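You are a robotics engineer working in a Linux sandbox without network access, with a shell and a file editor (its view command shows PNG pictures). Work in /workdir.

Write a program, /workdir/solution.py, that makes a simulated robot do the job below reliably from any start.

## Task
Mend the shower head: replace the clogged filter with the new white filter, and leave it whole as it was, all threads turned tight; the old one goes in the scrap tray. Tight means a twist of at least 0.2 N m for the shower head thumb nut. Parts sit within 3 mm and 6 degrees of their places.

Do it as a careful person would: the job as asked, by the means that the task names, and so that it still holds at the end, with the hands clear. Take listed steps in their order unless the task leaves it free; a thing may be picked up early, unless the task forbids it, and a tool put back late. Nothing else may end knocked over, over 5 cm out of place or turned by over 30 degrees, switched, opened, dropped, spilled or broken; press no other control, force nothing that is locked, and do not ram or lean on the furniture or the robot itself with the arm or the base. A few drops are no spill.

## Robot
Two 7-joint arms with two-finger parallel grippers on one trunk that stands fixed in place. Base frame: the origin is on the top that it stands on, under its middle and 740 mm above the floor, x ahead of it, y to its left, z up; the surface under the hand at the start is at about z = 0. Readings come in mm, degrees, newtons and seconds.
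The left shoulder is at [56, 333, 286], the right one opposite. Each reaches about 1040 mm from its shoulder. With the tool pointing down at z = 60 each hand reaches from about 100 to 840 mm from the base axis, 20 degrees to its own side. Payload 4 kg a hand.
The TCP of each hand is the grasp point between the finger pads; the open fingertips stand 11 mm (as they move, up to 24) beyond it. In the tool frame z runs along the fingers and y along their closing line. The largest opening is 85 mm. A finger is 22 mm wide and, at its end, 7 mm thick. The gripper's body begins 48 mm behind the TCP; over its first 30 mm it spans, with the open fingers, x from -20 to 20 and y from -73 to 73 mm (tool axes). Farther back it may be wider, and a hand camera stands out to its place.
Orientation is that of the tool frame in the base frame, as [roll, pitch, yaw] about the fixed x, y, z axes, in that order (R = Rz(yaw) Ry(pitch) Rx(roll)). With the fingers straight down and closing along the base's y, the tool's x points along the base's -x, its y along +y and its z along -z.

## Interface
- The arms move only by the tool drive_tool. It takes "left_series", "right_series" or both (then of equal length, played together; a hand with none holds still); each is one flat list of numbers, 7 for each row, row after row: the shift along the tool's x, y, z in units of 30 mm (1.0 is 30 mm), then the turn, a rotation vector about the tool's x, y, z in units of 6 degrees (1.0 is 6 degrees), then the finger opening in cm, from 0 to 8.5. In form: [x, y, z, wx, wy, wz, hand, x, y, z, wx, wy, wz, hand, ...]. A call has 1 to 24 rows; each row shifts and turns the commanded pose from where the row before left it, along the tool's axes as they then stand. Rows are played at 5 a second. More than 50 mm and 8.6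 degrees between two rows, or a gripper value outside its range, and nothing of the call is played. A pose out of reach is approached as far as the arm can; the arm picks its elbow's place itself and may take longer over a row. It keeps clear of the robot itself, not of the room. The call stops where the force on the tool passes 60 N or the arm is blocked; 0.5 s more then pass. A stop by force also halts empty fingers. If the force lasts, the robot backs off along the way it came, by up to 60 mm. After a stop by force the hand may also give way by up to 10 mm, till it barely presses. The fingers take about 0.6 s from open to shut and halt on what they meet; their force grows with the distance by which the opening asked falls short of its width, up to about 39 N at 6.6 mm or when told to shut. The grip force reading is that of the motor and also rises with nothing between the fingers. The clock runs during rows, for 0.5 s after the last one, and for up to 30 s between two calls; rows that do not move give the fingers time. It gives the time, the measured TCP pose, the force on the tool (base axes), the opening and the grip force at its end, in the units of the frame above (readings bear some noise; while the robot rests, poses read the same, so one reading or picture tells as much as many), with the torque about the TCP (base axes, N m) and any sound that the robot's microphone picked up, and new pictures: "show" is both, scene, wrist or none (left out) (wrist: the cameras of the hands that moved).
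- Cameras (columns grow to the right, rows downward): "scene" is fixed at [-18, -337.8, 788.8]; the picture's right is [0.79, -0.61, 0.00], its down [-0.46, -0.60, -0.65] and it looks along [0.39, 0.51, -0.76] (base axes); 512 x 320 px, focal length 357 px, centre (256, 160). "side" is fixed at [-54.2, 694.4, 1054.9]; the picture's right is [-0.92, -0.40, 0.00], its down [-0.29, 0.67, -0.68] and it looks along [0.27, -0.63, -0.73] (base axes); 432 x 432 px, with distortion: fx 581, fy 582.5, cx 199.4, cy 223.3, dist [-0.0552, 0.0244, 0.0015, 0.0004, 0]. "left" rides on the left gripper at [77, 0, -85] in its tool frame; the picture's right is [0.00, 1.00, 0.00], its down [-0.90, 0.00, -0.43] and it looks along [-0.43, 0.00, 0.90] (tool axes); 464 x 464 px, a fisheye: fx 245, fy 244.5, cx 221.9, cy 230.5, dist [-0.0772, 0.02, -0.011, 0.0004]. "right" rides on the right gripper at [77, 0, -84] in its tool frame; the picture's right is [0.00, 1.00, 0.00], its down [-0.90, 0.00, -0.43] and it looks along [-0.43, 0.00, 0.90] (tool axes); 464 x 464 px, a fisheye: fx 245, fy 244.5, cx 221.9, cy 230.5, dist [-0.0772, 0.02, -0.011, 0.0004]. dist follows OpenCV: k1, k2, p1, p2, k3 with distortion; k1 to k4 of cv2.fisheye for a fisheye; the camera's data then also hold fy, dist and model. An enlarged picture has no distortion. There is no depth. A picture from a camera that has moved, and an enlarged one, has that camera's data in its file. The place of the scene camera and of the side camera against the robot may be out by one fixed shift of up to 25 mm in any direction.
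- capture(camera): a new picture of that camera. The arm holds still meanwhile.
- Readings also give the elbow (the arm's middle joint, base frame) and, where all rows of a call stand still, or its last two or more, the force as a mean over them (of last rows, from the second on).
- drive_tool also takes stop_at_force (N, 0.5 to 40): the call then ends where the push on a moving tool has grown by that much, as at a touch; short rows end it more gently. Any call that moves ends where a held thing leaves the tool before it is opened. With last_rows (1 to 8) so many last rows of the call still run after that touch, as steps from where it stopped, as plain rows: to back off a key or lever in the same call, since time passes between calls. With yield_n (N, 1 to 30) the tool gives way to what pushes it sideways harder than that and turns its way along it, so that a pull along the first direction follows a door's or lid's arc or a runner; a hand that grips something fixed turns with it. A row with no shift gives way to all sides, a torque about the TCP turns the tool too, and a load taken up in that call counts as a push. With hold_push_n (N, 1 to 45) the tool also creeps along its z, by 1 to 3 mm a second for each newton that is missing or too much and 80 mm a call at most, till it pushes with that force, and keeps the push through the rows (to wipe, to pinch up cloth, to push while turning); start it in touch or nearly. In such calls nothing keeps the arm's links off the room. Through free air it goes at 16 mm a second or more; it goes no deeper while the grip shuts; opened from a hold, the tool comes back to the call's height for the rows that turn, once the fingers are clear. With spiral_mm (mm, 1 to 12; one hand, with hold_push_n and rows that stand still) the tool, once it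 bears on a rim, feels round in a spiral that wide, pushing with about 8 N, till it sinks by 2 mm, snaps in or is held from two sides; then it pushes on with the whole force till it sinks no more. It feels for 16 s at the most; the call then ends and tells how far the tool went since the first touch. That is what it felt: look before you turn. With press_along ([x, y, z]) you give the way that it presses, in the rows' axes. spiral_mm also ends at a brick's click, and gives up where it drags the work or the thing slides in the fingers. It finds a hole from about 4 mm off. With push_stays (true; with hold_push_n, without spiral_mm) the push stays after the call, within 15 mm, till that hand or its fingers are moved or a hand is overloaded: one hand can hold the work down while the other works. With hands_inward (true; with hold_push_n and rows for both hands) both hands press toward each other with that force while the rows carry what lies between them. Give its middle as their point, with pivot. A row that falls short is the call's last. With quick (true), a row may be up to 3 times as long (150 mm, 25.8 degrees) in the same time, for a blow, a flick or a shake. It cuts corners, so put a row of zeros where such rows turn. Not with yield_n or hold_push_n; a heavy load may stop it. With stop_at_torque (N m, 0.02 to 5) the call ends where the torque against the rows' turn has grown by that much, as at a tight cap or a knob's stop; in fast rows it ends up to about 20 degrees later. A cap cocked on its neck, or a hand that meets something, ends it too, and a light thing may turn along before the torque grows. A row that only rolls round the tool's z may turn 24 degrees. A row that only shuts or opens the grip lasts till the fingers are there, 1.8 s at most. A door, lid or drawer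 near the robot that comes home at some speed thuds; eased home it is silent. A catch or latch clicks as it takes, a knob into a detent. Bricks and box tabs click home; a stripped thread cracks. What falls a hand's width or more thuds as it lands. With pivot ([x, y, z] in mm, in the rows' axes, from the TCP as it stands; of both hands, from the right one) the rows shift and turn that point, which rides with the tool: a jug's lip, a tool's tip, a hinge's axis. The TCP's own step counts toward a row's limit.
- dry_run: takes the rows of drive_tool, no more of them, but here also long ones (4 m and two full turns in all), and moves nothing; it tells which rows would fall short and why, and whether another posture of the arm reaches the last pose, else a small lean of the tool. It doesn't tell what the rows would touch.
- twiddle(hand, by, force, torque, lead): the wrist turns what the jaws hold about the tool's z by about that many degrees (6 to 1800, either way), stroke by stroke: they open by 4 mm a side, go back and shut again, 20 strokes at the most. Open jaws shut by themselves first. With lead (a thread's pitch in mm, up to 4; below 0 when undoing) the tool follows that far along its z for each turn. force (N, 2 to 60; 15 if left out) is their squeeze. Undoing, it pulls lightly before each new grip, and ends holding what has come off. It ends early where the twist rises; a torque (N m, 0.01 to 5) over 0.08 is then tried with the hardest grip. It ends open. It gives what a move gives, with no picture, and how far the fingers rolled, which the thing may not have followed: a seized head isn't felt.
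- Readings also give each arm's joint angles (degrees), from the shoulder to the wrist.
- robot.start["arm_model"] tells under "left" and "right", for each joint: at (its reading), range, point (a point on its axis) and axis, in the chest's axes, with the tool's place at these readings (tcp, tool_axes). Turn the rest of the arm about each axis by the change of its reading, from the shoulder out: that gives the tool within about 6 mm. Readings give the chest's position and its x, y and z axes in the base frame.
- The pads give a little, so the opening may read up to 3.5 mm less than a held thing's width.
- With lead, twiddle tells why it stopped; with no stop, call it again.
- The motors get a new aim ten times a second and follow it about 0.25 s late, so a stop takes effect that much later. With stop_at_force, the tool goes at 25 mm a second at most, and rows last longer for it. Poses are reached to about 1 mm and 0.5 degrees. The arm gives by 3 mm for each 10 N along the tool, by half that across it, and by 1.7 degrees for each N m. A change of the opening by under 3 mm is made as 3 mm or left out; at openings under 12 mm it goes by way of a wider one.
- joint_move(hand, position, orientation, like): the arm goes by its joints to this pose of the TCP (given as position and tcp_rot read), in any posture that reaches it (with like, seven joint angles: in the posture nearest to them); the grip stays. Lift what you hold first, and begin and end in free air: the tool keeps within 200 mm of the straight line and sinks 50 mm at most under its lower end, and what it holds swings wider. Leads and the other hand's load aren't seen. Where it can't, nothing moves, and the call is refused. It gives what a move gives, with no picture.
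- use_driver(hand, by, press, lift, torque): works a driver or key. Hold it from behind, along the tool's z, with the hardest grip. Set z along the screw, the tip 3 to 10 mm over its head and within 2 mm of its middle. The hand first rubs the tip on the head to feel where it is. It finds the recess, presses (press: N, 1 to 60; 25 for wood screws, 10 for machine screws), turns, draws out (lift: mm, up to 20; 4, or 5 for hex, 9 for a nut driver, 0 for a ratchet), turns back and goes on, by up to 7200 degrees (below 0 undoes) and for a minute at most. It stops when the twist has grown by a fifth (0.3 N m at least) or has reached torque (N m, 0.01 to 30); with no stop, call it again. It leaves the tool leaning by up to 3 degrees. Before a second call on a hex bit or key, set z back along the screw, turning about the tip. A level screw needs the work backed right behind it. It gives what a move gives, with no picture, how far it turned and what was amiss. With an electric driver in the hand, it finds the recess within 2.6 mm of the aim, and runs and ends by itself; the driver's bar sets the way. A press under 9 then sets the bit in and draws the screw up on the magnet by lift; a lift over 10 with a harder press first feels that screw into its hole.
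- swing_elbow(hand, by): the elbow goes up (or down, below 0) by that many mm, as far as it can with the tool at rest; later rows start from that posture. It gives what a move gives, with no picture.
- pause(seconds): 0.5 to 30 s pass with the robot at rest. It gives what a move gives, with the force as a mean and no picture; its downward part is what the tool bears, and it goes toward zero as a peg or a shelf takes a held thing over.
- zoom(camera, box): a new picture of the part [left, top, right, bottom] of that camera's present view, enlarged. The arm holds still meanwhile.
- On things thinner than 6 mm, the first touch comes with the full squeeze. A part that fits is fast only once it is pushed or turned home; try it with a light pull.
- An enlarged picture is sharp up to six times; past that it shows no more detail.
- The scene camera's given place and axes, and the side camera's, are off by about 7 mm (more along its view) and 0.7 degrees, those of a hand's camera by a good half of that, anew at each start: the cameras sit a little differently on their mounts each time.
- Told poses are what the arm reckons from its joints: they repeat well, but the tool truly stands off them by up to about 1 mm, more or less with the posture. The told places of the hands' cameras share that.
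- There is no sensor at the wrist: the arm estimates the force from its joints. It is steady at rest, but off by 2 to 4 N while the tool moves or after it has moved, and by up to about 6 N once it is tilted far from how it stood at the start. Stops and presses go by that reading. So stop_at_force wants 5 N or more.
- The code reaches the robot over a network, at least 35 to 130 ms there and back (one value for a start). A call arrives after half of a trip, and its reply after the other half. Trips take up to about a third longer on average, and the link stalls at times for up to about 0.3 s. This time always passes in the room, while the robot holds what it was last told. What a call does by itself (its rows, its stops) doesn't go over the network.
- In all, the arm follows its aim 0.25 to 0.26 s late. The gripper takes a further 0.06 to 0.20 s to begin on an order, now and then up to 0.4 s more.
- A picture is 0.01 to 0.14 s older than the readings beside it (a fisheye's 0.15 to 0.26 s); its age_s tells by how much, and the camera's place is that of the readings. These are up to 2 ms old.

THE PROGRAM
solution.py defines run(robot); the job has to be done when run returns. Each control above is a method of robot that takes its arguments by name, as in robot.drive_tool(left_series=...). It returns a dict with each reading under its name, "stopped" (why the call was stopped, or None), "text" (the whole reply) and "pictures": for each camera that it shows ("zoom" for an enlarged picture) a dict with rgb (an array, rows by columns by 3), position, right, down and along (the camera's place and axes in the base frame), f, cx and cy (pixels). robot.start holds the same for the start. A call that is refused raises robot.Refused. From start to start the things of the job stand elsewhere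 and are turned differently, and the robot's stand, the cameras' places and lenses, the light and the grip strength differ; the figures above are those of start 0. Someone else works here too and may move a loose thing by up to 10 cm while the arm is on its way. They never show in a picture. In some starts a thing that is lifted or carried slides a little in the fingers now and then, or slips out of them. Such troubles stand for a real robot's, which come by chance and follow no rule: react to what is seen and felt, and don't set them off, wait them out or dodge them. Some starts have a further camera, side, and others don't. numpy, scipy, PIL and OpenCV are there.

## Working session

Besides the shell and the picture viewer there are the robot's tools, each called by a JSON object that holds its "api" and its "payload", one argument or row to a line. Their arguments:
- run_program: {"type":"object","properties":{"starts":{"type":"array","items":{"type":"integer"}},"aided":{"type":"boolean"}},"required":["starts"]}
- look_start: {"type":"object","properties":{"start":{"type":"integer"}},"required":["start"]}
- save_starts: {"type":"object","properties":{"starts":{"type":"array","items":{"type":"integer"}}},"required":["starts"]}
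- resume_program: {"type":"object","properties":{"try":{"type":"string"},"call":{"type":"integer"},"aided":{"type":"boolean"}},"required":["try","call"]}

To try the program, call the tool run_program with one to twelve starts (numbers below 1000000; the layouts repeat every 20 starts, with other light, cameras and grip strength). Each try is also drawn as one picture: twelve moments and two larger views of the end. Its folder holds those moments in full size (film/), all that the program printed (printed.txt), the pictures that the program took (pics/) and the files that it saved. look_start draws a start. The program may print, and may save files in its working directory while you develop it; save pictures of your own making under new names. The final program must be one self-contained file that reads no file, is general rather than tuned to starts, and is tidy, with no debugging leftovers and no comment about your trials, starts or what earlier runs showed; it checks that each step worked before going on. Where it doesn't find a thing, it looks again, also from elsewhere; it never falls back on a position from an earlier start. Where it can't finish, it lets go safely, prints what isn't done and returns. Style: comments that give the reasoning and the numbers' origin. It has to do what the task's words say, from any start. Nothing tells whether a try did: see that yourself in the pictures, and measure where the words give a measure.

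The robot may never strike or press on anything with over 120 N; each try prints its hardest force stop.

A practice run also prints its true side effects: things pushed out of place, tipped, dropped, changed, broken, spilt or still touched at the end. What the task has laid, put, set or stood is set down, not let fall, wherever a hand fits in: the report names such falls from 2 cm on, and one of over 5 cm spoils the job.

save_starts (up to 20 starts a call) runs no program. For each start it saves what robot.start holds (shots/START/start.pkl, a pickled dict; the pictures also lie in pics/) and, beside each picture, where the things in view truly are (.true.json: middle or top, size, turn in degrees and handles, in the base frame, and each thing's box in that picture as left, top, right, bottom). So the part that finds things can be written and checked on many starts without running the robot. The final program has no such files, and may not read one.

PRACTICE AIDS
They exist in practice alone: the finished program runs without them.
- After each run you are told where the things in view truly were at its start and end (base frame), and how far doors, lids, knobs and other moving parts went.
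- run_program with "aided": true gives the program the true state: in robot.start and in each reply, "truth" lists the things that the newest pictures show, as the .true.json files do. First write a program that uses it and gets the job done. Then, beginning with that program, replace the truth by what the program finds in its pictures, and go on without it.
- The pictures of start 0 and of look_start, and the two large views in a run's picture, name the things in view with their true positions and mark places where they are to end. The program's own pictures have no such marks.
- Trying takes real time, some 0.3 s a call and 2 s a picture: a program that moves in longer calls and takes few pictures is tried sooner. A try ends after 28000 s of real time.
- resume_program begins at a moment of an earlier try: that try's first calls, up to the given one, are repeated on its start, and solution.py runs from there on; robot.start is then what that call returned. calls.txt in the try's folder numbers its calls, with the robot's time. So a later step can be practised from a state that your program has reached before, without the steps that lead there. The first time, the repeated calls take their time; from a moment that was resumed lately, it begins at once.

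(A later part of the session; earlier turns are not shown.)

```bash
cd /workdir && ls && cat mk.sh && cat a_vision.py
```

```text
a_vision.py
b_hand.py
c1.py
c_job.py
clean.py
d_dev.py
lg.py
lib0.py
lib1.py
lm.py
mk.sh
mock.py
mont.py
p0.py
p1.py
p2.py
p3.py
p4.py
p5.py
p6.py
p7.py
pics
runs
shots
solution.py
start0
t1.py
t2.py
t3.py
t4.py
t5.py
t6.py
t7.py
t8.py
v0.py
v1.py
v2.py
#!/bin/bash
cd /workdir
cat a_vision.py b_hand.py c_job.py > clean.py
if [ "$1" = clean ]; then cp clean.py solution.py; else cat clean.py d_dev.py > solution.py; fi
python3 -m pyflakes clean.py 2>/dev/null; python3 -c "import solution"; wc -l solution.py; awk 'length>100{print FILENAME": "FNR}' clean.py
"""Mend the shower head: swap its clogged filter for the new white one.

The head stands in a holder with its stud upright. On the stud sit, from below,
the filter, the flow limiter, the swirl wheel, the spray face and the thumb nut.
The left hand takes them off, lays the old filter in the scrap tray, builds the
stack up again on the new filter and tightens the nut. Every place comes from
the hand cameras; the constants are only the sizes and colours of the things.

Units: mm, degrees, N and N m, in the base frame.
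"""
import itertools
from collections import namedtuple
from functools import partial

import cv2
import numpy as np
from scipy.optimize import least_squares
from scipy.spatial.transform import Rotation

# ------------------------------------------------------------------ the things
# Sizes and heights are measured on the parts with the calibrated hand camera.
MAT_SIZE, MAT_TOP = np.array([330.0, 780.0]), 9.0
TRAY_SIZE, TRAY_FLOOR, TRAY_RIM = np.array([85.0, 100.0]), 13.0, 31.0
HOLDER_TOP, PLATE_TOP, STUD_TOP = 26.0, 61.0, 112.0   # the plate is the body's upper face
THREAD_START = 109.0   # the nut's foot when it rests loose on the stud's lead-in
PITCH = 1.25           # M8, right-handed
JET_RADIUS, JETS = 23.4, 24   # the outer ring of holes in the spray face

# A rim is an edge that the camera can see on a round part: its radius, its level
# from the top face, which stretch of it shows, how many points stand for it, and
# whether it is lighter (1) or darker (-1) outside; 0 is any change of colour.
Rim = namedtuple("Rim", "radius level shows points sign", defaults=("all", 64, 0))
# seat is the height of the part's foot in the whole head. mouth is how far under
# the top face its bore begins. tint is (log R/G, log B/G) less that of the mat,
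# which cancels the colour cast of light and camera.
Part = namedtuple("Part", "name width height seat mouth tint rims")

BORE = Rim(4.55, -0.75, points=24)
FILTER_RIMS = (Rim(20.1, 0), Rim(20.1, -12, "near"), BORE) + tuple(
    Rim(radius + 3.213 * k, 0, "all", 24, sign)   # every second groove's two edges
    for k in range(4) for radius, sign in ((8.03, -1), (8.9, 1)))
OLD = Part("clogged filter", 40, 12, 61, 12, (0.37, -0.30), FILTER_RIMS)
NEW = Part("white filter", 40, 12, 61, 12, (0.17, -0.07), FILTER_RIMS)
LIMITER = Part("flow limiter", 30, 11, 73, 11, (-0.36, -0.47),
               (Rim(15.05, 0), Rim(15.05, -11, "near"), BORE))
WHEEL = Part("swirl wheel", 40, 11, 84, 11, (-0.14, 0.38),
             (Rim(16.55, 0), Rim(16.5, -11.3, "near"), BORE))
FACE = Part("spray face", 56, 40, 61, 4, (0.16, -0.03),
            (Rim(28.1, 0, points=96), Rim(28.1, -3.5, "near"), Rim(28.1, -40.3, "near"), BORE))
NUT = Part("thumb nut", 27, 14, 101, 14, (0.44, -0.95),
           (Rim(13.33, 0), Rim(13.33, -10.1, "near"), Rim(4.3, -0.6, points=12)))
TIP_RIMS = (Rim(2.95, 0, points=16), Rim(3.9, -1.25, "far", 32)) + tuple(
    Rim(3.9, level, "flanks") for level in range(-2, -10, -1))
PLATE_RIMS = (Rim(28.1, 0, points=96),)
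PARTS = (OLD, NEW, LIMITER, WHEEL, FACE, NUT)


def seated_top(part):
    return part.seat + part.height


# ---------------------------------------------------------------------- vision
def rotation(vector):
    return Rotation.from_rotvec(vector, degrees=True).as_matrix()


def circle(radius, angles, z=0.0):
    return np.stack([radius * np.cos(angles), radius * np.sin(angles), z + 0 * angles], -1)


def plane(centre, half, step):
    """A level grid of points round centre, indexed [x, y]."""
    x, y = (np.arange(-(h // step), h // step + 1) * step for h in np.broadcast_to(half, 2))
    x, y = np.meshgrid(x, y, indexing="ij")
    return np.stack([x, y, 0 * x], -1) + centre


def lookup(image, pixels):
    pixels = pixels.astype(np.float32)
    return cv2.remap(image, pixels[..., 0], pixels[..., 1], cv2.INTER_LINEAR,
                     borderMode=cv2.BORDER_REPLICATE)


def blur(image, sigma):
    return cv2.GaussianBlur(image, (0, 0), sigma)


class Camera:
    """A camera as it was told, moved by mount: a shift and a turn in its own axes."""

    def __init__(self, told, mount):
        self.told = told
        axes = np.stack([told["right"], told["down"], told["along"]], 1)
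        self.eye = told["position"] + axes @ mount[:3]
        self.axes = axes @ rotation(mount[3:])

    def project(self, points):
        told, d = self.told, (np.asarray(points, float) - self.eye) @ self.axes
        if told.get("model") == "fisheye":
            off = np.hypot(d[..., 0], d[..., 1]) + 1e-9
            angle = np.arctan2(off, d[..., 2])
            gain = angle * np.polyval([*told["dist"][::-1], 1], angle ** 2) / off
        else:
            gain = 1 / d[..., 2]
        return np.stack([told["cx"] + told["f"] * d[..., 0] * gain,
                         told["cy"] + told.get("fy", told["f"]) * d[..., 1] * gain], -1)

    def scale(self, point):
        """Pixels per mm at that point."""
        return self.told["f"] / np.linalg.norm(point - self.eye)

    def at_height(self, point, z):
        """The point at height z that the camera sees in the same direction."""
        return self.eye + (point - self.eye) * (z - self.eye[2]) / (point[2] - self.eye[2])


class View(Camera):
    """A picture as log brightness and two log colour ratios, which shade hardly changes."""

    def __init__(self, picture, mount):
        super().__init__(picture, mount)
        r, g, b = np.moveaxis(np.log(picture["rgb"].astype(np.float32) + 8), -1, 0)
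        self.image = np.stack([(r + g + b) / 3, r - g, b - g], -1)

    def sample(self, points):
        return lookup(self.image, self.project(points))

    def covers(self, points):
        """Which points lie in the frame and in the lens's image circle (62 degrees)."""
        pixels, d = self.project(points), points - self.eye
        inside = (pixels > 2) & (pixels < np.array(self.image.shape[1::-1]) - 3)
        return inside.all(-1) & (d @ self.axes[:, 2] > 0.47 * np.linalg.norm(d, axis=-1))


def find_mat(views):
    """The mat's middle, from where its less red colour begins and ends, or None."""
    step, (half_x, half_y) = 5, (MAT_SIZE / 10).astype(int)
    points = plane([400, 100, MAT_TOP], (400, 800), step)   # all that the arms can reach
    score = 0
    for view in views:
        colour = view.sample(points)
        cool = blur(colour[..., 2] / 2 - colour[..., 1], 1)
        seen = cv2.erode(view.covers(points).astype(np.uint8), np.ones((7, 7), np.uint8))
        gx, gy = (np.clip(g, -0.05, 0.05) * seen for g in np.gradient(cool))
        gx, gy = cv2.blur(gx, (2 * half_y, 1)), cv2.blur(gy, (1, 2 * half_x))
        score = score + (np.roll(gx, half_x, 0) - np.roll(gx, -half_x, 0)
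                         + np.roll(gy, half_y, 1) - np.roll(gy, -half_y, 1))
    # A border seen in full adds 0.05, so this asks for about two of them.
    return points.reshape(-1, 3)[score.argmax()] if score.max() > 0.09 else None


def find_tray(view, near, reach, mat_tint):
    """The red tray's middle and the bearing of its short side, or None."""
    points = plane([near[0], near[1], TRAY_RIM], reach, 2)
    tint = view.sample(points)[..., 1:] - mat_tint
    red = (tint[..., 0] > 0.62) & (tint[..., 1] > -0.25) & view.covers(points)
    red = cv2.morphologyEx(red.astype(np.uint8), cv2.MORPH_CLOSE, np.ones((3, 3), np.uint8))
    outlines = cv2.findContours(red, cv2.RETR_EXTERNAL, cv2.CHAIN_APPROX_SIMPLE)[0]
    for outline in sorted(outlines, key=cv2.contourArea, reverse=True)[:2]:
        corners = points[outline[:, 0, 1], outline[:, 0, 0], :2].astype(np.float32)
        middle, size, bearing = cv2.minAreaRect(corners)
        if np.all(abs(np.sort(size) - TRAY_SIZE) < 14):   # seen aslant, a wall adds to it
            return np.array(middle), bearing + (90 if size[0] > size[1] else 0)
    return None


def likely_places(view, part, middle, reach, mat_tint):
    """The six blobs at middle's height whose size and colour fit the part best."""
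    step = 2
    points = plane(middle, reach, step)
    colour = view.sample(points)
    distance = np.linalg.norm(plane([0, 0, 0], part.width / 2 + 12, step), axis=-1)
    bands = (5, part.rims[0].radius - 2), (part.width / 2 + 5, part.width / 2 + 12)
    masks = [((distance > low) & (distance < high)).astype(np.float32) for low, high in bands]
    top, around = (cv2.filter2D(colour, -1, mask / mask.sum()) for mask in masks)
    miss = np.linalg.norm(top[..., 1:] - mat_tint - part.tint, axis=-1)
    score = np.linalg.norm(top - around, axis=-1) * np.exp(-(miss / 0.3) ** 2)
    score *= view.covers(points) * (top[..., 0] > around[..., 0] - 0.7)   # not a black finger
    peaks = (score == cv2.dilate(score, np.ones((15, 15), np.uint8))) & (score > 0.05)
    return points[peaks][np.argsort(-score[peaks])[:6]]


Jets = namedtuple("Jets", "view centre pixels angles")


def find_jets(view, near):
    """The ring of dark holes in the spray face, or None."""
    step = 0.2
    points = plane(near, 45, step)
    shade = blur(view.sample(points)[..., 0], 3)
    i, j = np.add(np.nonzero((shade == cv2.erode(shade, np.ones((11, 11))))[12:-12, 12:-12]), 12)
    # A hole is 2.3 mm wide, so 2.2 mm from its middle it is lighter all round.
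    di, dj = np.round(circle(11, np.arange(12) * np.pi / 6).T[:2]).astype(int)
    depth = np.sort(shade[i[:, None] + di, j[:, None] + dj], 1)[:, 1] - shade[i, j]
    deepest = [k for k in np.argsort(-depth)[:50] if depth[k] > 0.1]
    if len(deepest) < JETS // 2:
        return None
    i, j = i[deepest], j[deepest]
    holes = points[i, j]
    for axis, (a, b) in enumerate(((shade[i - 1, j], shade[i + 1, j]),
                                   (shade[i, j - 1], shade[i, j + 1]))):
        holes[:, axis] += step * (a - b) / (2 * (a + b - 2 * shade[i, j]) + 1e-9)
    # Of the circles through any three holes, take the one that the most lie on.
    z = holes[:, 0] + 1j * holes[:, 1]
    a, b, c = z[np.array(list(itertools.combinations(range(len(z)), 3))).T]
    w = (c - a) / (b - a)
    centres = a + (b - a) * (w - abs(w) ** 2) / (2j * w.imag + 1e-12)
    radii = abs(centres - a)[:, None]
    on = (abs(abs(z - centres[:, None]) - radii) < 0.5) & (abs(radii / JET_RADIUS - 1) < 0.12)
    best = on.sum(1).argmax()
    centre, on = centres[best], on[best]
    angles = np.angle(z[on] - centre)
    if on.sum() < JETS // 2 or abs(np.exp(1j * JETS * angles).mean()) < 0.7:   # evenly spaced
        return None
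    return Jets(view, np.array([centre.real, centre.imag, near[2]]), view.project(holes[on]), angles)


def calibrate(sightings):
    """The camera's true mount and the head's place, so that all sightings of the jets agree.

    Returns them with the remaining error in mm.
    """
    first, spacing = sightings[0], 2 * np.pi / JETS
    phase = np.angle(np.exp(1j * JETS * first.angles).sum()) / JETS

    def errors(x):
        out = [x[:3] / 20, x[3:6] / 2]   # lean slightly toward the mount as told
        for jets in sightings:
            camera = Camera(jets.view.told, x[:6])
            angles = np.round((jets.angles - phase) / spacing) * spacing + x[8]
            holes = circle(JET_RADIUS, angles) + [x[6], x[7], seated_top(FACE)]
            out.append((camera.project(holes) - jets.pixels).ravel() / camera.scale(jets.centre))
        return np.concatenate(out)

    found = least_squares(errors, np.r_[np.zeros(6), first.centre[:2], phase],
                          loss="soft_l1", f_scale=0.3)
    return found.x[:6], found.x[6:8], found.fun.std()


def trace(camera, rims, pose):
    """The rims' visible points on the part, their pixels, outward normals and signs."""
    to_eye = camera.eye - pose[:3]
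    bearing, rows = np.arctan2(to_eye[1], to_eye[0]), []
    for k, rim in enumerate(rims):
        around = (np.arange(rim.points) + 0.38 * k) * 2 * np.pi / rim.points
        flank = np.arccos(min(1.0, rim.radius / np.hypot(*to_eye[:2])))   # the outline's edge
        off = abs((around + np.pi) % (2 * np.pi) - np.pi)
        around = {"all": around, "near": around[off < flank - 0.1], "far": around[off > flank],
                  "flanks": np.array([-flank, flank])}[rim.shows] + bearing
        outward = circle(1, around)
        along = np.cross([0, 0, 1], outward) if rim.shows != "flanks" else 0 * outward + [0, 0, 1]
        rows.append(np.c_[circle(rim.radius, around, rim.level), outward, along,
                          np.full(len(around), rim.sign)])
    points, outward, along, signs = np.split(np.concatenate(rows), [3, 6, 9], axis=1)
    pixels = camera.project(posed(points, pose))
    normals = (camera.project(posed(points + 0.1 * along, pose)) - pixels)[:, ::-1] * [-1, 1]
    outside = camera.project(posed(points + 0.1 * outward, pose)) - pixels
    normals *= (np.sign((outside * normals).sum(1)) / np.linalg.norm(normals, axis=1))[:, None]
    return points, pixels, normals, signs[:, 0]


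def posed(points, pose):
    """pose is the top face's middle and the part's tilt about x and y."""
    return points @ rotation([pose[3], pose[4], 0]).T + pose[:3]


def contrast(image, pixels, across, signs):
    step = lookup(image, pixels + across) - lookup(image, pixels - across)
    weights = np.float32([1.2, 1.6, 1.6])   # colour counts more, as shadows have little of it
    return np.where(signs == 0, np.linalg.norm(step * weights, axis=-1),
                    np.maximum(1.7 * signs * step[..., 0], 0))


def search_rims(view, rims, guesses, reach):
    """The upright place, within reach of a guess, where the rims lie on the most contrast."""
    image, best, best_score = blur(view.image, 1.5), None, -1
    # Within a tile of 10 mm the outline only shifts, so it is traced once a tile.
    for guess in np.reshape([plane(guess, reach, 10) for guess in np.atleast_2d(guesses)], (-1, 3)):
        _, pixels, normals, signs = trace(view, rims, np.r_[guess, 0, 0])
        places = plane(guess, min(reach, 5), 2 / view.scale(guess)).reshape(-1, 3)
        shifts = view.project(places) - view.project(guess)
        # The logarithm lets many faint edges outweigh a few strong ones.
        scores = np.log1p(contrast(image, pixels + shifts[:, None], 2 * normals, signs) / 0.06)
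        scores = scores.mean(1)
        if scores.max() > best_score:
            best, best_score = places[scores.argmax()], scores.max()
    return best


def fit_rims(view, rims, top, firm=0.1):
    """Refine a place by pulling the rims onto the nearest edges.

    firm ties height and tilt to where they began. Returns the pose and the share
    of the rims' points that found their edge.
    """
    image, start = blur(view.image, 1.0), np.r_[top, 0, 0]
    pose, ties = start, np.array([0.1, 0.1, firm, 1.5 * firm, 1.5 * firm])
    for window in (5, 4, 3, 3):   # pixels to either side
        points, pixels, normals, signs = trace(view, rims, pose)
        offsets = np.arange(-window, window + 0.1, 0.25)
        profile = contrast(image, pixels + offsets[:, None, None] * normals, 1.2 * normals, signs)
        peak, strength = offsets[profile.argmax(0)], profile.max(0)
        found = (abs(peak) < window) & (strength > 0.05)   # the grain stays under 0.05
        edges, weights = pixels + peak[:, None] * normals, found * np.minimum(strength / 0.15, 1)

        def misses(x):
            return ((view.project(posed(points, x)) - edges) * normals).sum(1)

        pose = least_squares(lambda x: np.r_[weights * misses(x), ties * (x - start)],
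                             pose, loss="cauchy", f_scale=0.8).x
    return pose, np.mean(found & (abs(misses(pose)) < max(1.2, 0.25 * view.scale(top))))


def has_colour(view, part, pose, mat_tint):
    """Whether the top face at that pose is nearer to this part's colour than to another's."""
    angles = np.linspace(0, 2 * np.pi, 40, endpoint=False)
    rings = [circle(r, angles) for r in np.linspace(6.5, min(part.rims[0].radius, 17) - 1.5, 5)]
    tint = np.median(view.sample(posed(np.stack(rings), pose)), (0, 1))[1:] - mat_tint
    misses = [np.linalg.norm(tint - other.tint) for other in PARTS]
    # The grey face and the white filter share a tint; their rims tell them apart.
    return np.linalg.norm(tint - part.tint) < min(min(misses) + 0.07, 0.4)
```

```bash
cd /workdir && cat b_hand.py d_dev.py lg.py
```

```text
# ---------------------------------------------------------------------- motion
class Mishap(Exception):
    """A step went wrong; another attempt may mend it."""


def upright(yaw):
    """The tool's axes with the fingers down; at yaw 0 the camera is on the far side."""
    return rotation([0, 0, yaw]) @ np.diag([1.0, -1.0, -1.0])


def fingertips(opening):
    """How far the tips stand beyond the TCP: 11 mm when open, 24 when shut, on an arc."""
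    return np.sqrt(57.5 ** 2 - (opening / 2 - 5.5) ** 2) - 33


class Hand:
    """One arm. It keeps the commanded pose (aim), since each row is a step from there."""

    def __init__(self, robot, side):
        self.robot, self.side, self.opening = robot, side, 85.0
        self.read(robot.start, anew=True)
        self.first = robot.start["pictures"][side], self.at, self.axes

    def read(self, reply, anew=False):
        angles = reply[self.side + "_tcp_rot"]
        self.at = np.array(reply[self.side + "_position"], float)
        self.axes = Rotation.from_euler("xyz", angles, degrees=True).as_matrix()
        self.width = reply[self.side + "_width"]
        self.twist = reply[self.side + "_moment"][2]
        if anew:
            self.aim, self.aim_axes, self.yaw = self.at, self.axes, angles[2]

    def camera(self, mount):
        """The hand's camera where it is now."""
        picture, at, axes = self.first
        turn = self.axes @ axes.T
        told = {name: turn @ picture[name] for name in ("right", "down", "along")}
        told["position"] = self.at + turn @ (picture["position"] - at)
        return Camera({**picture, **told}, mount)

    def rows(self, goal, axes, count):
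        turn = Rotation.from_matrix(self.aim_axes.T @ axes).as_rotvec(degrees=True) / count
        rows = []
        for point in np.linspace(self.aim, goal, count + 1)[1:].round(1):   # as the robot rounds
            shift = self.aim_axes.T @ (point - self.aim)
            rows.append([*shift / 30, *turn / 6, self.opening / 10])
            self.aim, self.aim_axes = point, self.aim_axes @ rotation(turn)
        return rows

    def line(self, goal, step=30, yaw=None):
        """Rows straight to goal, which also set the tool upright."""
        turn = 0 if yaw is None else yaw - self.yaw
        self.yaw += turn
        count = int(max(np.linalg.norm(goal - self.aim) / step, abs(turn) / 7)) + 1
        return self.rows(goal, upright(self.yaw), count)

    def roll(self, yaw, rise=0.0, step=24):
        """Rows about the tool's own axis, in strides short enough to know the way round."""
        count, rows = int(np.ceil(abs(yaw - self.yaw) / step - 1e-6)), []
        turn = rotation([0, 0, (self.yaw - yaw) / max(count, 1)])
        for goal in np.linspace(self.aim, self.aim + [0, 0, rise], count + 1)[1:]:
            rows += self.rows(goal, self.aim_axes @ turn, 1)
        self.yaw = yaw
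        return rows

    def fingers(self, opening):
        self.opening = min(opening, 85.0)
        return self.wait()

    def wait(self, count=1):
        return [[0, 0, 0, 0, 0, 0, self.opening / 10]] * count

    def play(self, rows, **guard):
        """Returns why the rows were cut short, or None."""
        for first in range(0, len(rows), 24):
            series = [float(number) for row in rows[first:first + 24] for number in row]
            reply = self.robot.drive_tool(**{self.side + "_series": series}, **guard)
            self.read(reply, anew=bool(reply["stopped"]))
            if reply["stopped"]:
                return reply["stopped"]
        return None

    def do(self, rows, **guard):
        """Play rows that nothing should stop; a last still row lets the picture catch up."""
        stopped = self.play(rows + self.wait(), **guard)
        if stopped:
            raise Mishap(stopped)

    def move(self, goal, step=30, **guard):
        self.do(self.line(goal, step), **guard)
        if np.linalg.norm(self.at - self.aim) > 5:
            self.aim = self.at
            raise Mishap("the hand did not get there")

    def settle(self, goal):
        """Take out the millimetre by which the arm misses its aim."""
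        for _ in range(3):
            if np.linalg.norm((goal - self.at)[:2]) < 0.35 and abs(goal[2] - self.at[2]) < 0.7:
                break
            self.move(self.aim + goal - self.at)

    def press(self, z, step=2.0, give=1.6):
        """Go down to z, or till the hand lags its aim by give.

        The arm yields 1 mm to about 3 N, so the lag feels a touch far better than the
        force estimate does, and the step bounds the force.
        """
        while self.at[2] > z + 0.4 and self.at[2] - self.aim[2] < give:
            self.do(self.line(self.aim - [0, 0, min(step, self.at[2] - z + 0.3)]))


# ======================= DEV ONLY
import pickle, traceback
np.set_printoptions(suppress=True, precision=2, linewidth=220)
DEV = dict(log=[], rep=None, n=0)
def _short(rep, only=None):
    out = []
    for t in rep.get('truth') or []:
        if 'centre' in t and not any(k in t['name'] for k in ('leaflet', 'board')):
            out.append('%s %s z%s tilt%s' % (t['name'].replace('shower head ', ''), t['centre'][:2], t['foot_top_z'], t['tilt']))
    return ' | '.join(out)
class Spy:
    def __init__(s, robot): s._r = robot
    def __getattr__(s, name):
        f = getattr(s._r, name)
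        if name not in ('drive_tool', 'zoom', 'capture', 'twiddle', 'joint_move', 'pause', 'swing_elbow'): return f
        def call(**kw):
            rep = f(**kw); DEV['n'] += 1; DEV['rep'] = rep
            if name in ('zoom', 'capture'):
                pic = dict(list(rep['pictures'].values())[0]); pic['png'] = cv2.imencode('.jpg', pic.pop('rgb')[..., ::-1], [cv2.IMWRITE_JPEG_QUALITY, 97])[1].tobytes()
                job = DEV['job']
                DEV['log'].append(dict(n=DEV['n'], pic=pic, truth=rep.get('truth'), mount=job.mount, tint=job.mat_tint, head=job.head, mat=job.mat, at=job.hand.at, axes=job.hand.axes, tag=[f.name for f in traceback.extract_stack()[-5:-1]], fits=[]))
                s_ = _short(rep)
                if s_ and s_ != DEV.get('last'): print('      truth:', s_)
                DEV['last'] = s_
            else:
                extra = [l for l in rep['text'].split('\n') if l and not l.startswith(('left_', 'right_', 'chest', 'clock'))]
                who = [f.name for f in traceback.extract_stack()[:-1] if f.name not in ('play', 'do', 'move', 'call')][-2:]
                print('  #%d t%.0f %s at %s aim %s yaw %.0f w %.1f g %.0f F %s Mz %.2f %s %s' % (DEV['n'], rep['clock'], '>'.join(who), rep['left_position'], DEV['job'].hand.aim, rep['left_tcp_rot'][2], rep['left_width'], rep['left_grip_force'], rep['left_contact_force'], rep['left_moment'][2], ('STOP ' + rep['stopped']) if rep['stopped'] else '', extra if extra else ''))
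            return rep
        return call
_fit, _cal, _run, _col = fit_rims, calibrate, run, has_colour
def fit_rims(view, rims, top, firm=0.1):
    pose, support = _fit(view, rims, top, firm)
    name = [p.name for p in PARTS if p.rims == rims] or ['tip' if rims == TIP_RIMS else 'plate']
    print('    fit[%d] %s %s sup %.2f' % (len(DEV['log']) - 1, name[-1], pose, support))
    DEV['log'][-1]['fits'].append((name[-1], pose, support))
    return pose, support
def has_colour(view, part, pose, tint):
    ok = _col(view, part, pose, tint)
    if not ok: print('    colour fails', part.name)
    return ok
def calibrate(s):
    r = _cal(s); print('    cal', len(s), [len(j.angles) for j in s], r); return r
_Job = Job
class Job(_Job):
    def __init__(s, robot):
        super().__init__(robot); DEV['job'] = s
    def steps(s):
        for name, step in super().steps():
            def f(name=name, step=step):
                print('=====', name, 'call', DEV['n']); step()
                pickle.dump(DEV['log'], open('log.pkl', 'wb'))
            yield name, f
def run(robot):
    try: _run(Spy(robot))
    finally: pickle.dump(DEV['log'], open('log.pkl', 'wb'))
import sys,re,os
d=f'runs/{sys.argv[1]}';f=d+'/log.txt' if os.path.exists(d+'/log.txt') else d+'/printed.txt'
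lines=open(f).read().split('\n');a,b=(int(sys.argv[2]),int(sys.argv[3])) if len(sys.argv)>3 else (0,10**9)
pat=sys.argv[4] if len(sys.argv)>4 else (sys.argv[2] if len(sys.argv)==3 else '')
n=0;prev={}
for l in lines:
    m=re.match(r'\s*#(\d+)',l)
    if m:n=int(m[1])
    l=re.sub(r'\["left joints allow[^"]*"(, )?','[',l).replace('[]','')
    if 'truth:' in l:
        items={re.sub(r' \[.*','',x.strip()):x.strip() for x in l.split('truth:')[1].split('|')}
        ch=[v for k,v in items.items() if prev.get(k)!=v];prev.update(items)
        if not ch: continue
        l='      T: '+' | '.join(ch).replace('.0','')
    if a<=n<=b and re.search(pat,l): print(re.sub(' +',' ',l)[:230])
```

```bash
cd /workdir && sed -n 1,420p c_job.py
```

```text
# ------------------------------------------------------------------------- job
TRAVEL = 170.0   # at this height of the TCP the tallest held part clears the head by 13 mm
SURVEY = 330.0   # from here the hand camera sees the whole mat
SHOULDER = np.array([56.0, 333.0])   # the left one; the right one is opposite
NUT_YAWS = (-150.0, 90.0)   # the wrist's free range over the head
STROKE = PITCH * 240 / 360  # the nut's way in one such stroke
# The open gripper as boxes in the tool's axes: x from, x to, half of y (beyond the
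# jaws, for the first two) and the underside's height over the TCP.
FINGER_BOXES = ((-11, 11, 12, -24), (-20, 20, 28, 0))
BODY_BOXES = ((-38, 38, 75, 48), (0, 105, 30, 60))   # the body and the camera


def grasp_height(part, foot):
    """The TCP's height with the tips 2 mm over the part's foot, or 18 mm down a tall one."""
    return foot + max(2, part.height - 18) + fingertips(part.width)


class Job:
    def __init__(self, robot):
        self.robot, self.hand = robot, Hand(robot, "left")
        self.mount = np.zeros(6)
        self.mat = self.mat_tint = self.head = self.tray = None
        self.places = {}   # the middle of each part's top face where it was last at rest
        self.held = None   # the part in the fingers
        self.hold = None   # the middle of its top face from the TCP, in the tool's axes

    def steps(self):
        yield "find the head, the tray and the white filter", self.prepare
        for part in (NUT, FACE, WHEEL, LIMITER):
            yield f"take off the {part.name}", partial(self.bring, part, self.park)
        yield "lay the clogged filter in the scrap tray", partial(self.bring, OLD, self.scrap)
        for part in (NEW, LIMITER, WHEEL, FACE):
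            yield f"put on the {part.name}", partial(self.bring, part, self.stack)
        yield "screw the thumb nut tight", partial(self.bring, NUT, self.fasten)
        yield "check the head and the tray", self.review

    # ---- looking

    def capture(self, side="left"):
        mount = self.mount if side == "left" else np.zeros(6)
        return View(self.robot.capture(camera=side)["pictures"][side], mount)

    def look(self, points, radius):
        """An enlarged picture of everything within radius of these points."""
        camera = self.hand.camera(self.mount)
        ring = circle(radius, np.arange(12) * np.pi / 6)
        pixels = camera.project(np.atleast_2d(points)[:, None] + ring).reshape(-1, 2)
        size = camera.told["rgb"].shape[0]
        side = int(min(np.ptp(pixels, axis=0).max() + 2, size))
        left, top = np.clip((pixels.min(0) + pixels.max(0) - side) / 2, 0, size - side)
        box = [int(left), int(top), int(left) + side, int(top) + side]
        return View(self.robot.zoom(camera="left", box=box)["pictures"]["zoom"], self.mount)

    def see(self, part, tops, reach):
        """The part's pose if its top face is within reach of one of these places, else None."""
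        tops = np.atleast_2d(tops)
        view = self.look(np.r_[tops, tops - [0, 0, part.height]], part.width / 2 + reach + 4)
        pose, support = fit_rims(view, part.rims, search_rims(view, part.rims, tops, reach))
        # A true fit finds over 0.6 of its edges even with the stud and fingers in the way.
        return pose if support > 0.55 and has_colour(view, part, pose, self.mat_tint) else None

    def along_stud(self, lowest, highest):
        return [np.r_[self.head, z] for z in np.arange(lowest, highest + 1, 2)]

    def on_stud(self, top):
        return np.linalg.norm(top[:2] - self.head) < 5 and top[2] > PLATE_TOP

    def surveys(self):
        """Wide pictures from several sides, so that nothing stays hidden behind the head."""
        for x, y in ((-30, -60), (-30, -260), (-30, 160), (70, 0)):
            self.travel(self.mat[:2] + [x, y], z=SURVEY)
            yield self.capture()

    def guesses(self, part):
        """Where to look for a part, the likeliest first, and how far round."""
        on_stud = self.along_stud(seated_top(part), STUD_TOP + part.mouth), 3
        last = self.places.get(part)
        if last is not None:
            yield on_stud if self.on_stud(last) else ([last], 15)
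        for view in self.surveys():
            middle = self.mat + [0, 0, part.height]
            for top in likely_places(view, part, middle, MAT_SIZE / 2 + 20, self.mat_tint)[:3]:
                yield [top], 15
            yield on_stud

    def locate(self, part):
        """Find the part and end with the hand over it; returns the middle of its top face."""
        for tops, reach in self.guesses(part):
            self.travel(tops[0][:2])
            pose = self.see(part, tops, reach)
            if pose is not None:
                self.places[part] = pose[:3]
                return pose[:3]
        raise Mishap(f"the {part.name} is not to be seen")

    def locate_tray(self):
        """Look afresh, since it is loose: from near its last place first, then from above."""
        def views():
            if self.tray is not None:
                self.travel(self.tray[0] - [45, 0])   # so that the fingers hide none of it
                yield self.capture()
            yield from self.surveys()

        for view in views():
            tray = find_tray(view, self.mat, MAT_SIZE / 2 + 100, self.mat_tint)
            if tray is not None:
                self.tray = tray
                return
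        raise Mishap("the scrap tray is not to be seen")

    def prepare(self):
        right = Hand(self.robot, "right")
        views = [View(self.robot.start["pictures"][side], self.mount) for side in ("left", "right")]
        for _ in range(3):
            self.mat = find_mat(views)
            if self.mat is not None:
                break
            for hand in (self.hand, right):
                hand.move(hand.aim + [0, 0, 60])
            views = [self.capture(side) for side in ("left", "right")]
        else:
            raise Mishap("the work mat is not to be seen")

        # The right hand swings about its shoulder to beyond the mat's end, out of the way.
        aside = np.array([450, self.mat[1] - 500, 350])
        old, new = (complex(*(point[:2] - SHOULDER * [1, -1])) for point in (right.aim, aside))
        right.do(right.line(aside, yaw=right.yaw + np.angle(new / old, deg=True)))
        # With the camera on the far side the left wrist can turn both ways over the head.
        above = [float(self.mat[0] - 30), float(self.mat[1] - 60), SURVEY]
        self.hand.read(self.robot.joint_move(hand="left", position=above,
                                             orientation=[180, 0, 0]), anew=True)
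        self.find_head()
        self.places = {part: np.r_[self.head, seated_top(part)] for part in PARTS if part is not NEW}
        self.locate_tray()
        self.locate(NEW)   # nothing comes apart before the new filter is known to be there

    def find_head(self):
        """Find the brass nut amid the ring of jets, and calibrate the camera on that ring."""
        for view in self.surveys():
            points = plane(self.mat, MAT_SIZE / 2 - 20, 10)
            self.mat_tint = np.median(view.sample(points)[view.covers(points)], 0)[1:]
            level = np.r_[self.mat[:2], seated_top(FACE)]
            for near in likely_places(view, NUT, level, MAT_SIZE / 2, self.mat_tint)[:3]:
                jets = find_jets(self.look(near, 50), near)
                if jets is not None and self.calibrate_on(jets):
                    return
        raise Mishap("the shower head is not to be seen")

    def calibrate_on(self, first):
        # Turning the wrist parts the camera's shift from the head's place; changing the
        # height parts its tilt from its shift.
        sightings, centre = [first], first.centre
        for x, z, yaw in ((-35, 210, 0), (0, 160, 90), (0, 160, -150), (0, 160, -60), (0, 145, 0)):
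            self.travel(centre[:2] + [x, 0], yaw, z)
            jets = find_jets(self.look(centre, 42), centre)
            if jets is not None:
                sightings.append(jets)
                centre = np.mean([jets.centre for jets in sightings[1:]], 0)
        if len(sightings) < 5:
            return False
        mount, head, error = calibrate(sightings)
        if error < 0.6:   # the arm's own poses scatter by about 0.3 mm
            self.mount, self.head = mount, head
        return error < 0.6

    # ---- getting about

    def travel(self, xy, yaw=0.0, z=TRAVEL):
        """Up, round, across and down."""
        hand = self.hand
        level = max(z, TRAVEL)
        rows = hand.line(np.r_[hand.aim[:2], level], 25) if hand.aim[2] < level - 1 else []
        rows += hand.roll(yaw) + hand.line(np.r_[xy, level])
        hand.do(rows)
        if z < level or np.linalg.norm(hand.at - hand.aim) > 5:
            hand.move(np.r_[xy, z])

    def obstacles(self, but):
        """All that stands about, as upright cylinders: x, y, radius and top."""
        rows = [(*self.head, 30, seated_top(NUT)), (*self.head, 50, HOLDER_TOP)]
        rows += [(*top[:2], part.width / 2, top[2])
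                 for part, top in self.places.items() if part is not but]
        middle, bearing = self.tray
        grid = plane([0, 0, 0], 1, 0.1)
        rim = grid[abs(grid).max(-1) > 0.85][:, :2] * TRAY_SIZE / 1.8
        rows += [(*xy, 0, TRAY_RIM) for xy in rim @ rotation([0, 0, bearing])[:2, :2].T + middle]
        # The leaflet leans back by 36 degrees from just behind the mat's far edge.
        rows += [(self.mat[0] + MAT_SIZE[0] / 2 + 0.7 * z, self.mat[1] + y, 0, z)
                 for z in (15, 40, 70, 100, 130) for y in range(-240, 241, 15)]
        return np.array(rows)

    def clearance(self, obstacles, part, foot, yaw):
        """The least gap to the obstacles when the open hand is round the part at foot."""
        x, y = ((obstacles[:, :2] - foot[:2]) @ rotation([0, 0, yaw])[:2, :2]).T
        jaw, z = part.width / 2 + 9, grasp_height(part, foot[2])
        boxes = [(a, b, jaw + half, under) for a, b, half, under in FINGER_BOXES] + list(BODY_BOXES)
        gap = np.inf
        for a, b, half, under in boxes:
            gaps = np.hypot(x - np.clip(x, a, b), np.maximum(abs(y) - half, 0)) - obstacles[:, 2]
            gap = min(gap, gaps[obstacles[:, 3] > z + under - 5].min(initial=np.inf))
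        return gap

    def free_spot(self, part):
        """The spot on the mat nearest to the head that leaves room for the hand."""
        obstacles = self.obstacles(part)
        spots = plane(self.mat, MAT_SIZE / 2 - 50, 10).reshape(-1, 3)
        # The half of the mat without the tray comes first.
        side = np.sign(self.head[1] - self.tray[0][1])
        cost = np.linalg.norm(spots[:, :2] - self.head - [40, 100 * side], axis=1)
        for spot in spots[np.argsort(cost)]:
            room = np.linalg.norm(obstacles[:, :2] - spot[:2], axis=1) - obstacles[:, 2]
            # Low down, the arm cannot fold to less than about 270 mm from its shoulder.
            if (room.min() > 65 and np.linalg.norm(spot[:2] - SHOULDER) > 340
                    and self.clearance(obstacles, part, spot, 0) > 20):
                return spot
        raise Mishap("there is no room on the mat")

    # ---- taking and leaving

    def bring(self, part, deliver):
        """Fetch the part and deliver it; after a mishap, free the hand and begin again."""
        for attempts_left in reversed(range(6)):
            try:
                self.fetch(part)
                return deliver()
            except Mishap as mishap:
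                if not attempts_left:
                    raise
                print(f"Trying the {part.name} again: {mishap}")
                self.let_go()

    def holding(self):
        # The jaws are told 8 mm less than the part's width; the pads give by 3.5 at most.
        return self.held is not None and abs(self.hand.width - self.held.width) < 4.5

    def held_top(self):
        return self.hand.at + self.hand.axes @ self.hold

    def level_for(self, top):
        """The TCP's height at which the held part's top face is at that height."""
        return top + self.hold[2]

    def inspect(self):
        """See how the part sits in the fingers now, for it may have slid."""
        if not self.holding():
            raise Mishap("it is not in the fingers")
        pose = self.see(self.held, self.held_top() + np.outer(range(-6, 5, 2), [0, 0, 1]), 5)
        if pose is None:
            raise Mishap("it has shifted in the fingers")
        self.hold = self.hand.axes.T @ (pose[:3] - self.hand.at)
        return pose

    def fetch(self, part):
        hand = self.hand
        top = self.locate(part)
        foot = top - [0, 0, part.height]
        if self.on_stud(top):
            yaw, foot[2] = 0, part.seat if foot[2] < part.seat + 2 else foot[2]
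        else:
            # Turns of 30 degrees keep the wheel's vanes and the nut's flats as they were.
            obstacles, foot[2] = self.obstacles(part), max(foot[2], MAT_TOP)
            yaw = max(range(-120, 91, 30), key=lambda yaw: min(
                self.clearance(obstacles, part, foot, yaw), 15) - abs(yaw) / 100)
        grasp = np.r_[foot[:2], grasp_height(part, foot[2])]
        hand.do(hand.fingers(part.width + 18) + hand.roll(yaw)
                + hand.line(grasp + [0, 0, max(30, part.height)]))
        hand.move(grasp, 5, stop_at_force=20)
        hand.settle(grasp)
        self.shut_on(part, foot[2])
        if self.on_stud(top):
            self.draw_off(foot[2])
        else:
            hand.move(hand.aim + [0, 0, 15], 8)
        self.inspect()

    def shut_on(self, part, foot):
        hand = self.hand
        hand.do(hand.fingers(part.width - 9))
        self.held, self.hold = part, np.array([0, 0, hand.at[2] - foot - part.height])
        if not self.holding():
            raise Mishap("the fingers did not close on it")

    def draw_off(self, foot):
        """Bring the gripped part up clear of the stud."""
        if self.held is NUT:
            self.unscrew(foot)
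        elif self.held in (OLD, NEW):
            self.twist_off()
        clear = self.level_for(STUD_TOP + 8 + self.held.height)
        self.hand.move(np.r_[self.hand.aim[:2], clear], 8)

    def twist_off(self):
        """The filter grips the stud harder than the loose body weighs, so a straight pull
        would lift the body out of its holder. Twisting turns that friction sideways."""
        hand = self.hand
        hand.do(hand.roll(-45, step=12))
        for _ in range(16):
            view = self.look(self.along_stud(PLATE_TOP, PLATE_TOP + 14), 34)
            plate = search_rims(view, PLATE_RIMS, self.along_stud(PLATE_TOP, PLATE_TOP + 14), 1.5)
            lifted = fit_rims(view, PLATE_RIMS, plate)[0][2] > PLATE_TOP + 4
            if not lifted and self.held_top()[2] - self.held.height > STUD_TOP - 5:
                return
            # A lifted body sinks back under twisting alone; its socket is 17 mm deep.
            rise = 0 if lifted else 4
            hand.do(hand.roll(45, rise, 12) + hand.roll(-45, rise, 12))
        hand.press(self.level_for(seated_top(self.held)), step=4)
        raise Mishap("it does not come off the stud")

    def release(self):
        hand = self.hand
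        if self.holding():
            self.places[self.held] = self.held_top()
        opening = self.held.width + 12 if self.held else hand.opening
        self.held = None
        hand.do(hand.fingers(opening))
        hand.move(np.r_[hand.aim[:2], max(hand.aim[2], TRAVEL)], 20)

    def set_down(self, spot, yaw=0.0):
        """Lower the held part till it bears on the surface at spot, and let it go there."""
        hand, height = self.hand, self.held.height
        self.travel(spot[:2] - (upright(yaw) @ self.hold)[:2], yaw)
        hand.move(np.r_[hand.aim[:2], self.level_for(spot[2] + height + 45)], 25)
        hand.move(np.r_[hand.aim[:2], self.level_for(spot[2] + height + 10)], 5, stop_at_force=20)
        hand.press(self.level_for(spot[2] + height - 2), step=3)
        if not self.holding():
            raise Mishap("it is not in the fingers")
        self.release()

    def park(self):
        part = self.held
        self.set_down(self.free_spot(part))
        self.locate(part)

    def let_go(self):
        """Free the hand: a part on the stud stays there, any other is set down on the mat."""
        if self.holding():
            top = self.held_top()
            if not (self.on_stud(top) and top[2] - self.held.mouth < STUD_TOP - 1.5):
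                try:
                    return self.set_down(self.free_spot(self.held))
                except Mishap:
                    if self.holding():
                        raise
        self.release()

    def in_tray(self):
        self.locate_tray()
        middle, bearing = self.tray
        offset = (self.locate(OLD)[:2] - middle) @ rotation([0, 0, bearing])[:2, :2]
        return np.all(abs(offset) < TRAY_SIZE / 2 - 15)

    def scrap(self):
        self.locate_tray()
        self.inspect()
        middle, bearing = self.tray
        self.set_down(np.r_[middle, TRAY_FLOOR], (bearing + 90) % 180 - 90)   # jaws lengthwise
        if not self.in_tray():
            raise Mishap("it is not in the tray")

    # ---- building up

    def find_tip(self, offset):
        """The stud's tip, seen past the held part; the body has a millimetre of play."""
        self.travel(self.head + offset)
        guess = np.r_[self.head, STUD_TOP]
        view = self.look(guess, 16)
        pose, support = fit_rims(view, TIP_RIMS, search_rims(view, TIP_RIMS, guess, 4), firm=30)
        return pose[:3] if support > 0.5 else None

    def bring_over(self, tip):
        """Put the mouth of the held part's bore right over the tip, at the present height."""
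        pose = self.inspect()
        # A bore of 9.1 mm on a stud of 8 binds at about 5 degrees.
        if np.hypot(*pose[3:]) > 3.5:
            raise Mishap("it sits askew in the fingers")
        mouth = posed(np.array([0, 0, -self.held.mouth]), pose)
        self.hand.settle(self.hand.at + np.r_[(tip - mouth)[:2], 0])

    def enter(self):
        """Lead the held part's bore onto the stud."""
        hand, part = self.hand, self.held
        for offset in ([-35, 0], [-25, 0], [-45, 10], [-35, -10]):
            tip = self.find_tip(offset)
            if tip is None:
                continue
            self.bring_over(tip)
            hand.move(np.r_[hand.aim[:2], self.level_for(STUD_TOP + 6 + part.height)], 8)
            hand.press(self.level_for(STUD_TOP + 5 + part.mouth), step=8)
            self.bring_over(tip)
            hand.press(self.level_for(STUD_TOP - 7 + part.mouth))
            # The nut meets its thread 3 mm down the tip; a miss ends on top of the tip.
            if self.held_top()[2] - part.mouth < STUD_TOP - 1.5:
                return
        raise Mishap("it does not go onto the stud")

    def seated(self, part):
        top = self.locate(part)
        return self.on_stud(top) and abs(top[2] - seated_top(part)) < 2

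    def stack(self):
        hand, part = self.hand, self.held
        self.enter()
        # The filter is a push fit and gets up to 30 N; the others slide.
        hand.press(self.level_for(seated_top(part) - 2), step=5, give=10 if part is NEW else 2)
        hand.move(hand.at + [0, 0, -0.5])   # ease off, or the hand would sink as it opens
        self.release()
        if not self.seated(part):
            raise Mishap("it is not down on its seat")

    # ---- the nut

    def take_nut(self, foot, yaw):
        hand = self.hand
        self.held = None
        hand.do(hand.fingers(NUT.width + 9) + hand.roll(yaw)
                + hand.line(np.r_[self.head, grasp_height(NUT, foot)]))
        self.shut_on(NUT, foot)
```

```bash
cd /workdir && sed -n 420,900p c_job.py
```

```text
    def unscrew(self, foot):
        hand = self.hand
        # One stroke more than the thread's length needs; a free nut just rides on the tip.
        for _ in range(int(np.ceil((THREAD_START + 0.3 - foot) / STROKE)) + 1):
            self.take_nut(foot, NUT_YAWS[0])
            hand.do(hand.roll(NUT_YAWS[1], STROKE))
            foot = min(foot + STROKE, THREAD_START)
        hand.move(hand.aim + [0, 0, 6], 3)
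        face = self.see(FACE, self.along_stud(seated_top(FACE), seated_top(FACE) + 6), 2)
        if face is None or face[2] > seated_top(FACE) + 3:
            hand.move(hand.aim - [0, 0, 7], 3)
            raise Mishap("the head comes up with it")

    def fasten(self):
        hand = self.hand
        self.enter()
        # A little back first, so that the nut lies square in the thread's start.
        hand.do(hand.roll(NUT_YAWS[1]))
        for stroke in range(16):
            # Going down a little faster than the thread keeps about 2 N on the nut.
            hand.play(hand.roll(NUT_YAWS[0], -STROKE - 0.6) + hand.wait(), stop_at_torque=0.35)
            foot = self.inspect()[2] - NUT.height
            if foot < NUT.seat + 1.6:
                return self.tighten()
            if stroke == 5 and foot > THREAD_START - 1.5:
                break
            self.take_nut(foot, NUT_YAWS[1])
        raise Mishap("it does not run down the thread")

    def tighten(self):
        """Twist to 0.35 N m, well over the 0.2 asked for, and prove it.

        The wrist's torque estimate wanders by 0.2 N m as the arm moves. But when the jaws
        open the arm stays put, so the drop in the reading is what the nut really bore.
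        """
        hand = self.hand
        for _ in range(5):
            self.take_nut(NUT.seat + 0.5, 30)
            reply = self.robot.twiddle(hand="left", by=720, torque=0.35, lead=PITCH)
            hand.read(reply, anew=True)
            for _ in range(3):
                self.take_nut(NUT.seat + 0.5, 30)
                hand.do(hand.roll(20, step=4) + hand.wait(2))   # 6 degrees of it are the holder's play
                loaded, self.held = hand.twist, None
                hand.do(hand.fingers(NUT.width + 9) + hand.wait(2))
                if loaded - hand.twist > 0.3:
                    self.release()
                    if not (self.seated(NUT) and self.seated(FACE)):
                        raise Mishap("it is tight before it is home")
                    return
        raise Mishap("it does not get tight")

    def review(self):
        if not self.in_tray():
            self.bring(OLD, self.scrap)
        self.travel(self.head - [0, 60], z=SURVEY)


def run(robot):
    job = Job(robot)
    steps = list(job.steps())
    for done, (_, step) in enumerate(steps):
        try:
            step()
        except (Mishap, robot.Refused) as trouble:
            print(f"Stopped: {trouble}")
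            try:
                job.let_go()
            except (Mishap, robot.Refused) as more:
                print(f"The hand could not be freed: {more}")
            print("Not done: " + "; ".join(name for name, _ in steps[done:]))
            return
    print("Done: the white filter is in, the nut is tight and the clogged filter is in the tray.")
```

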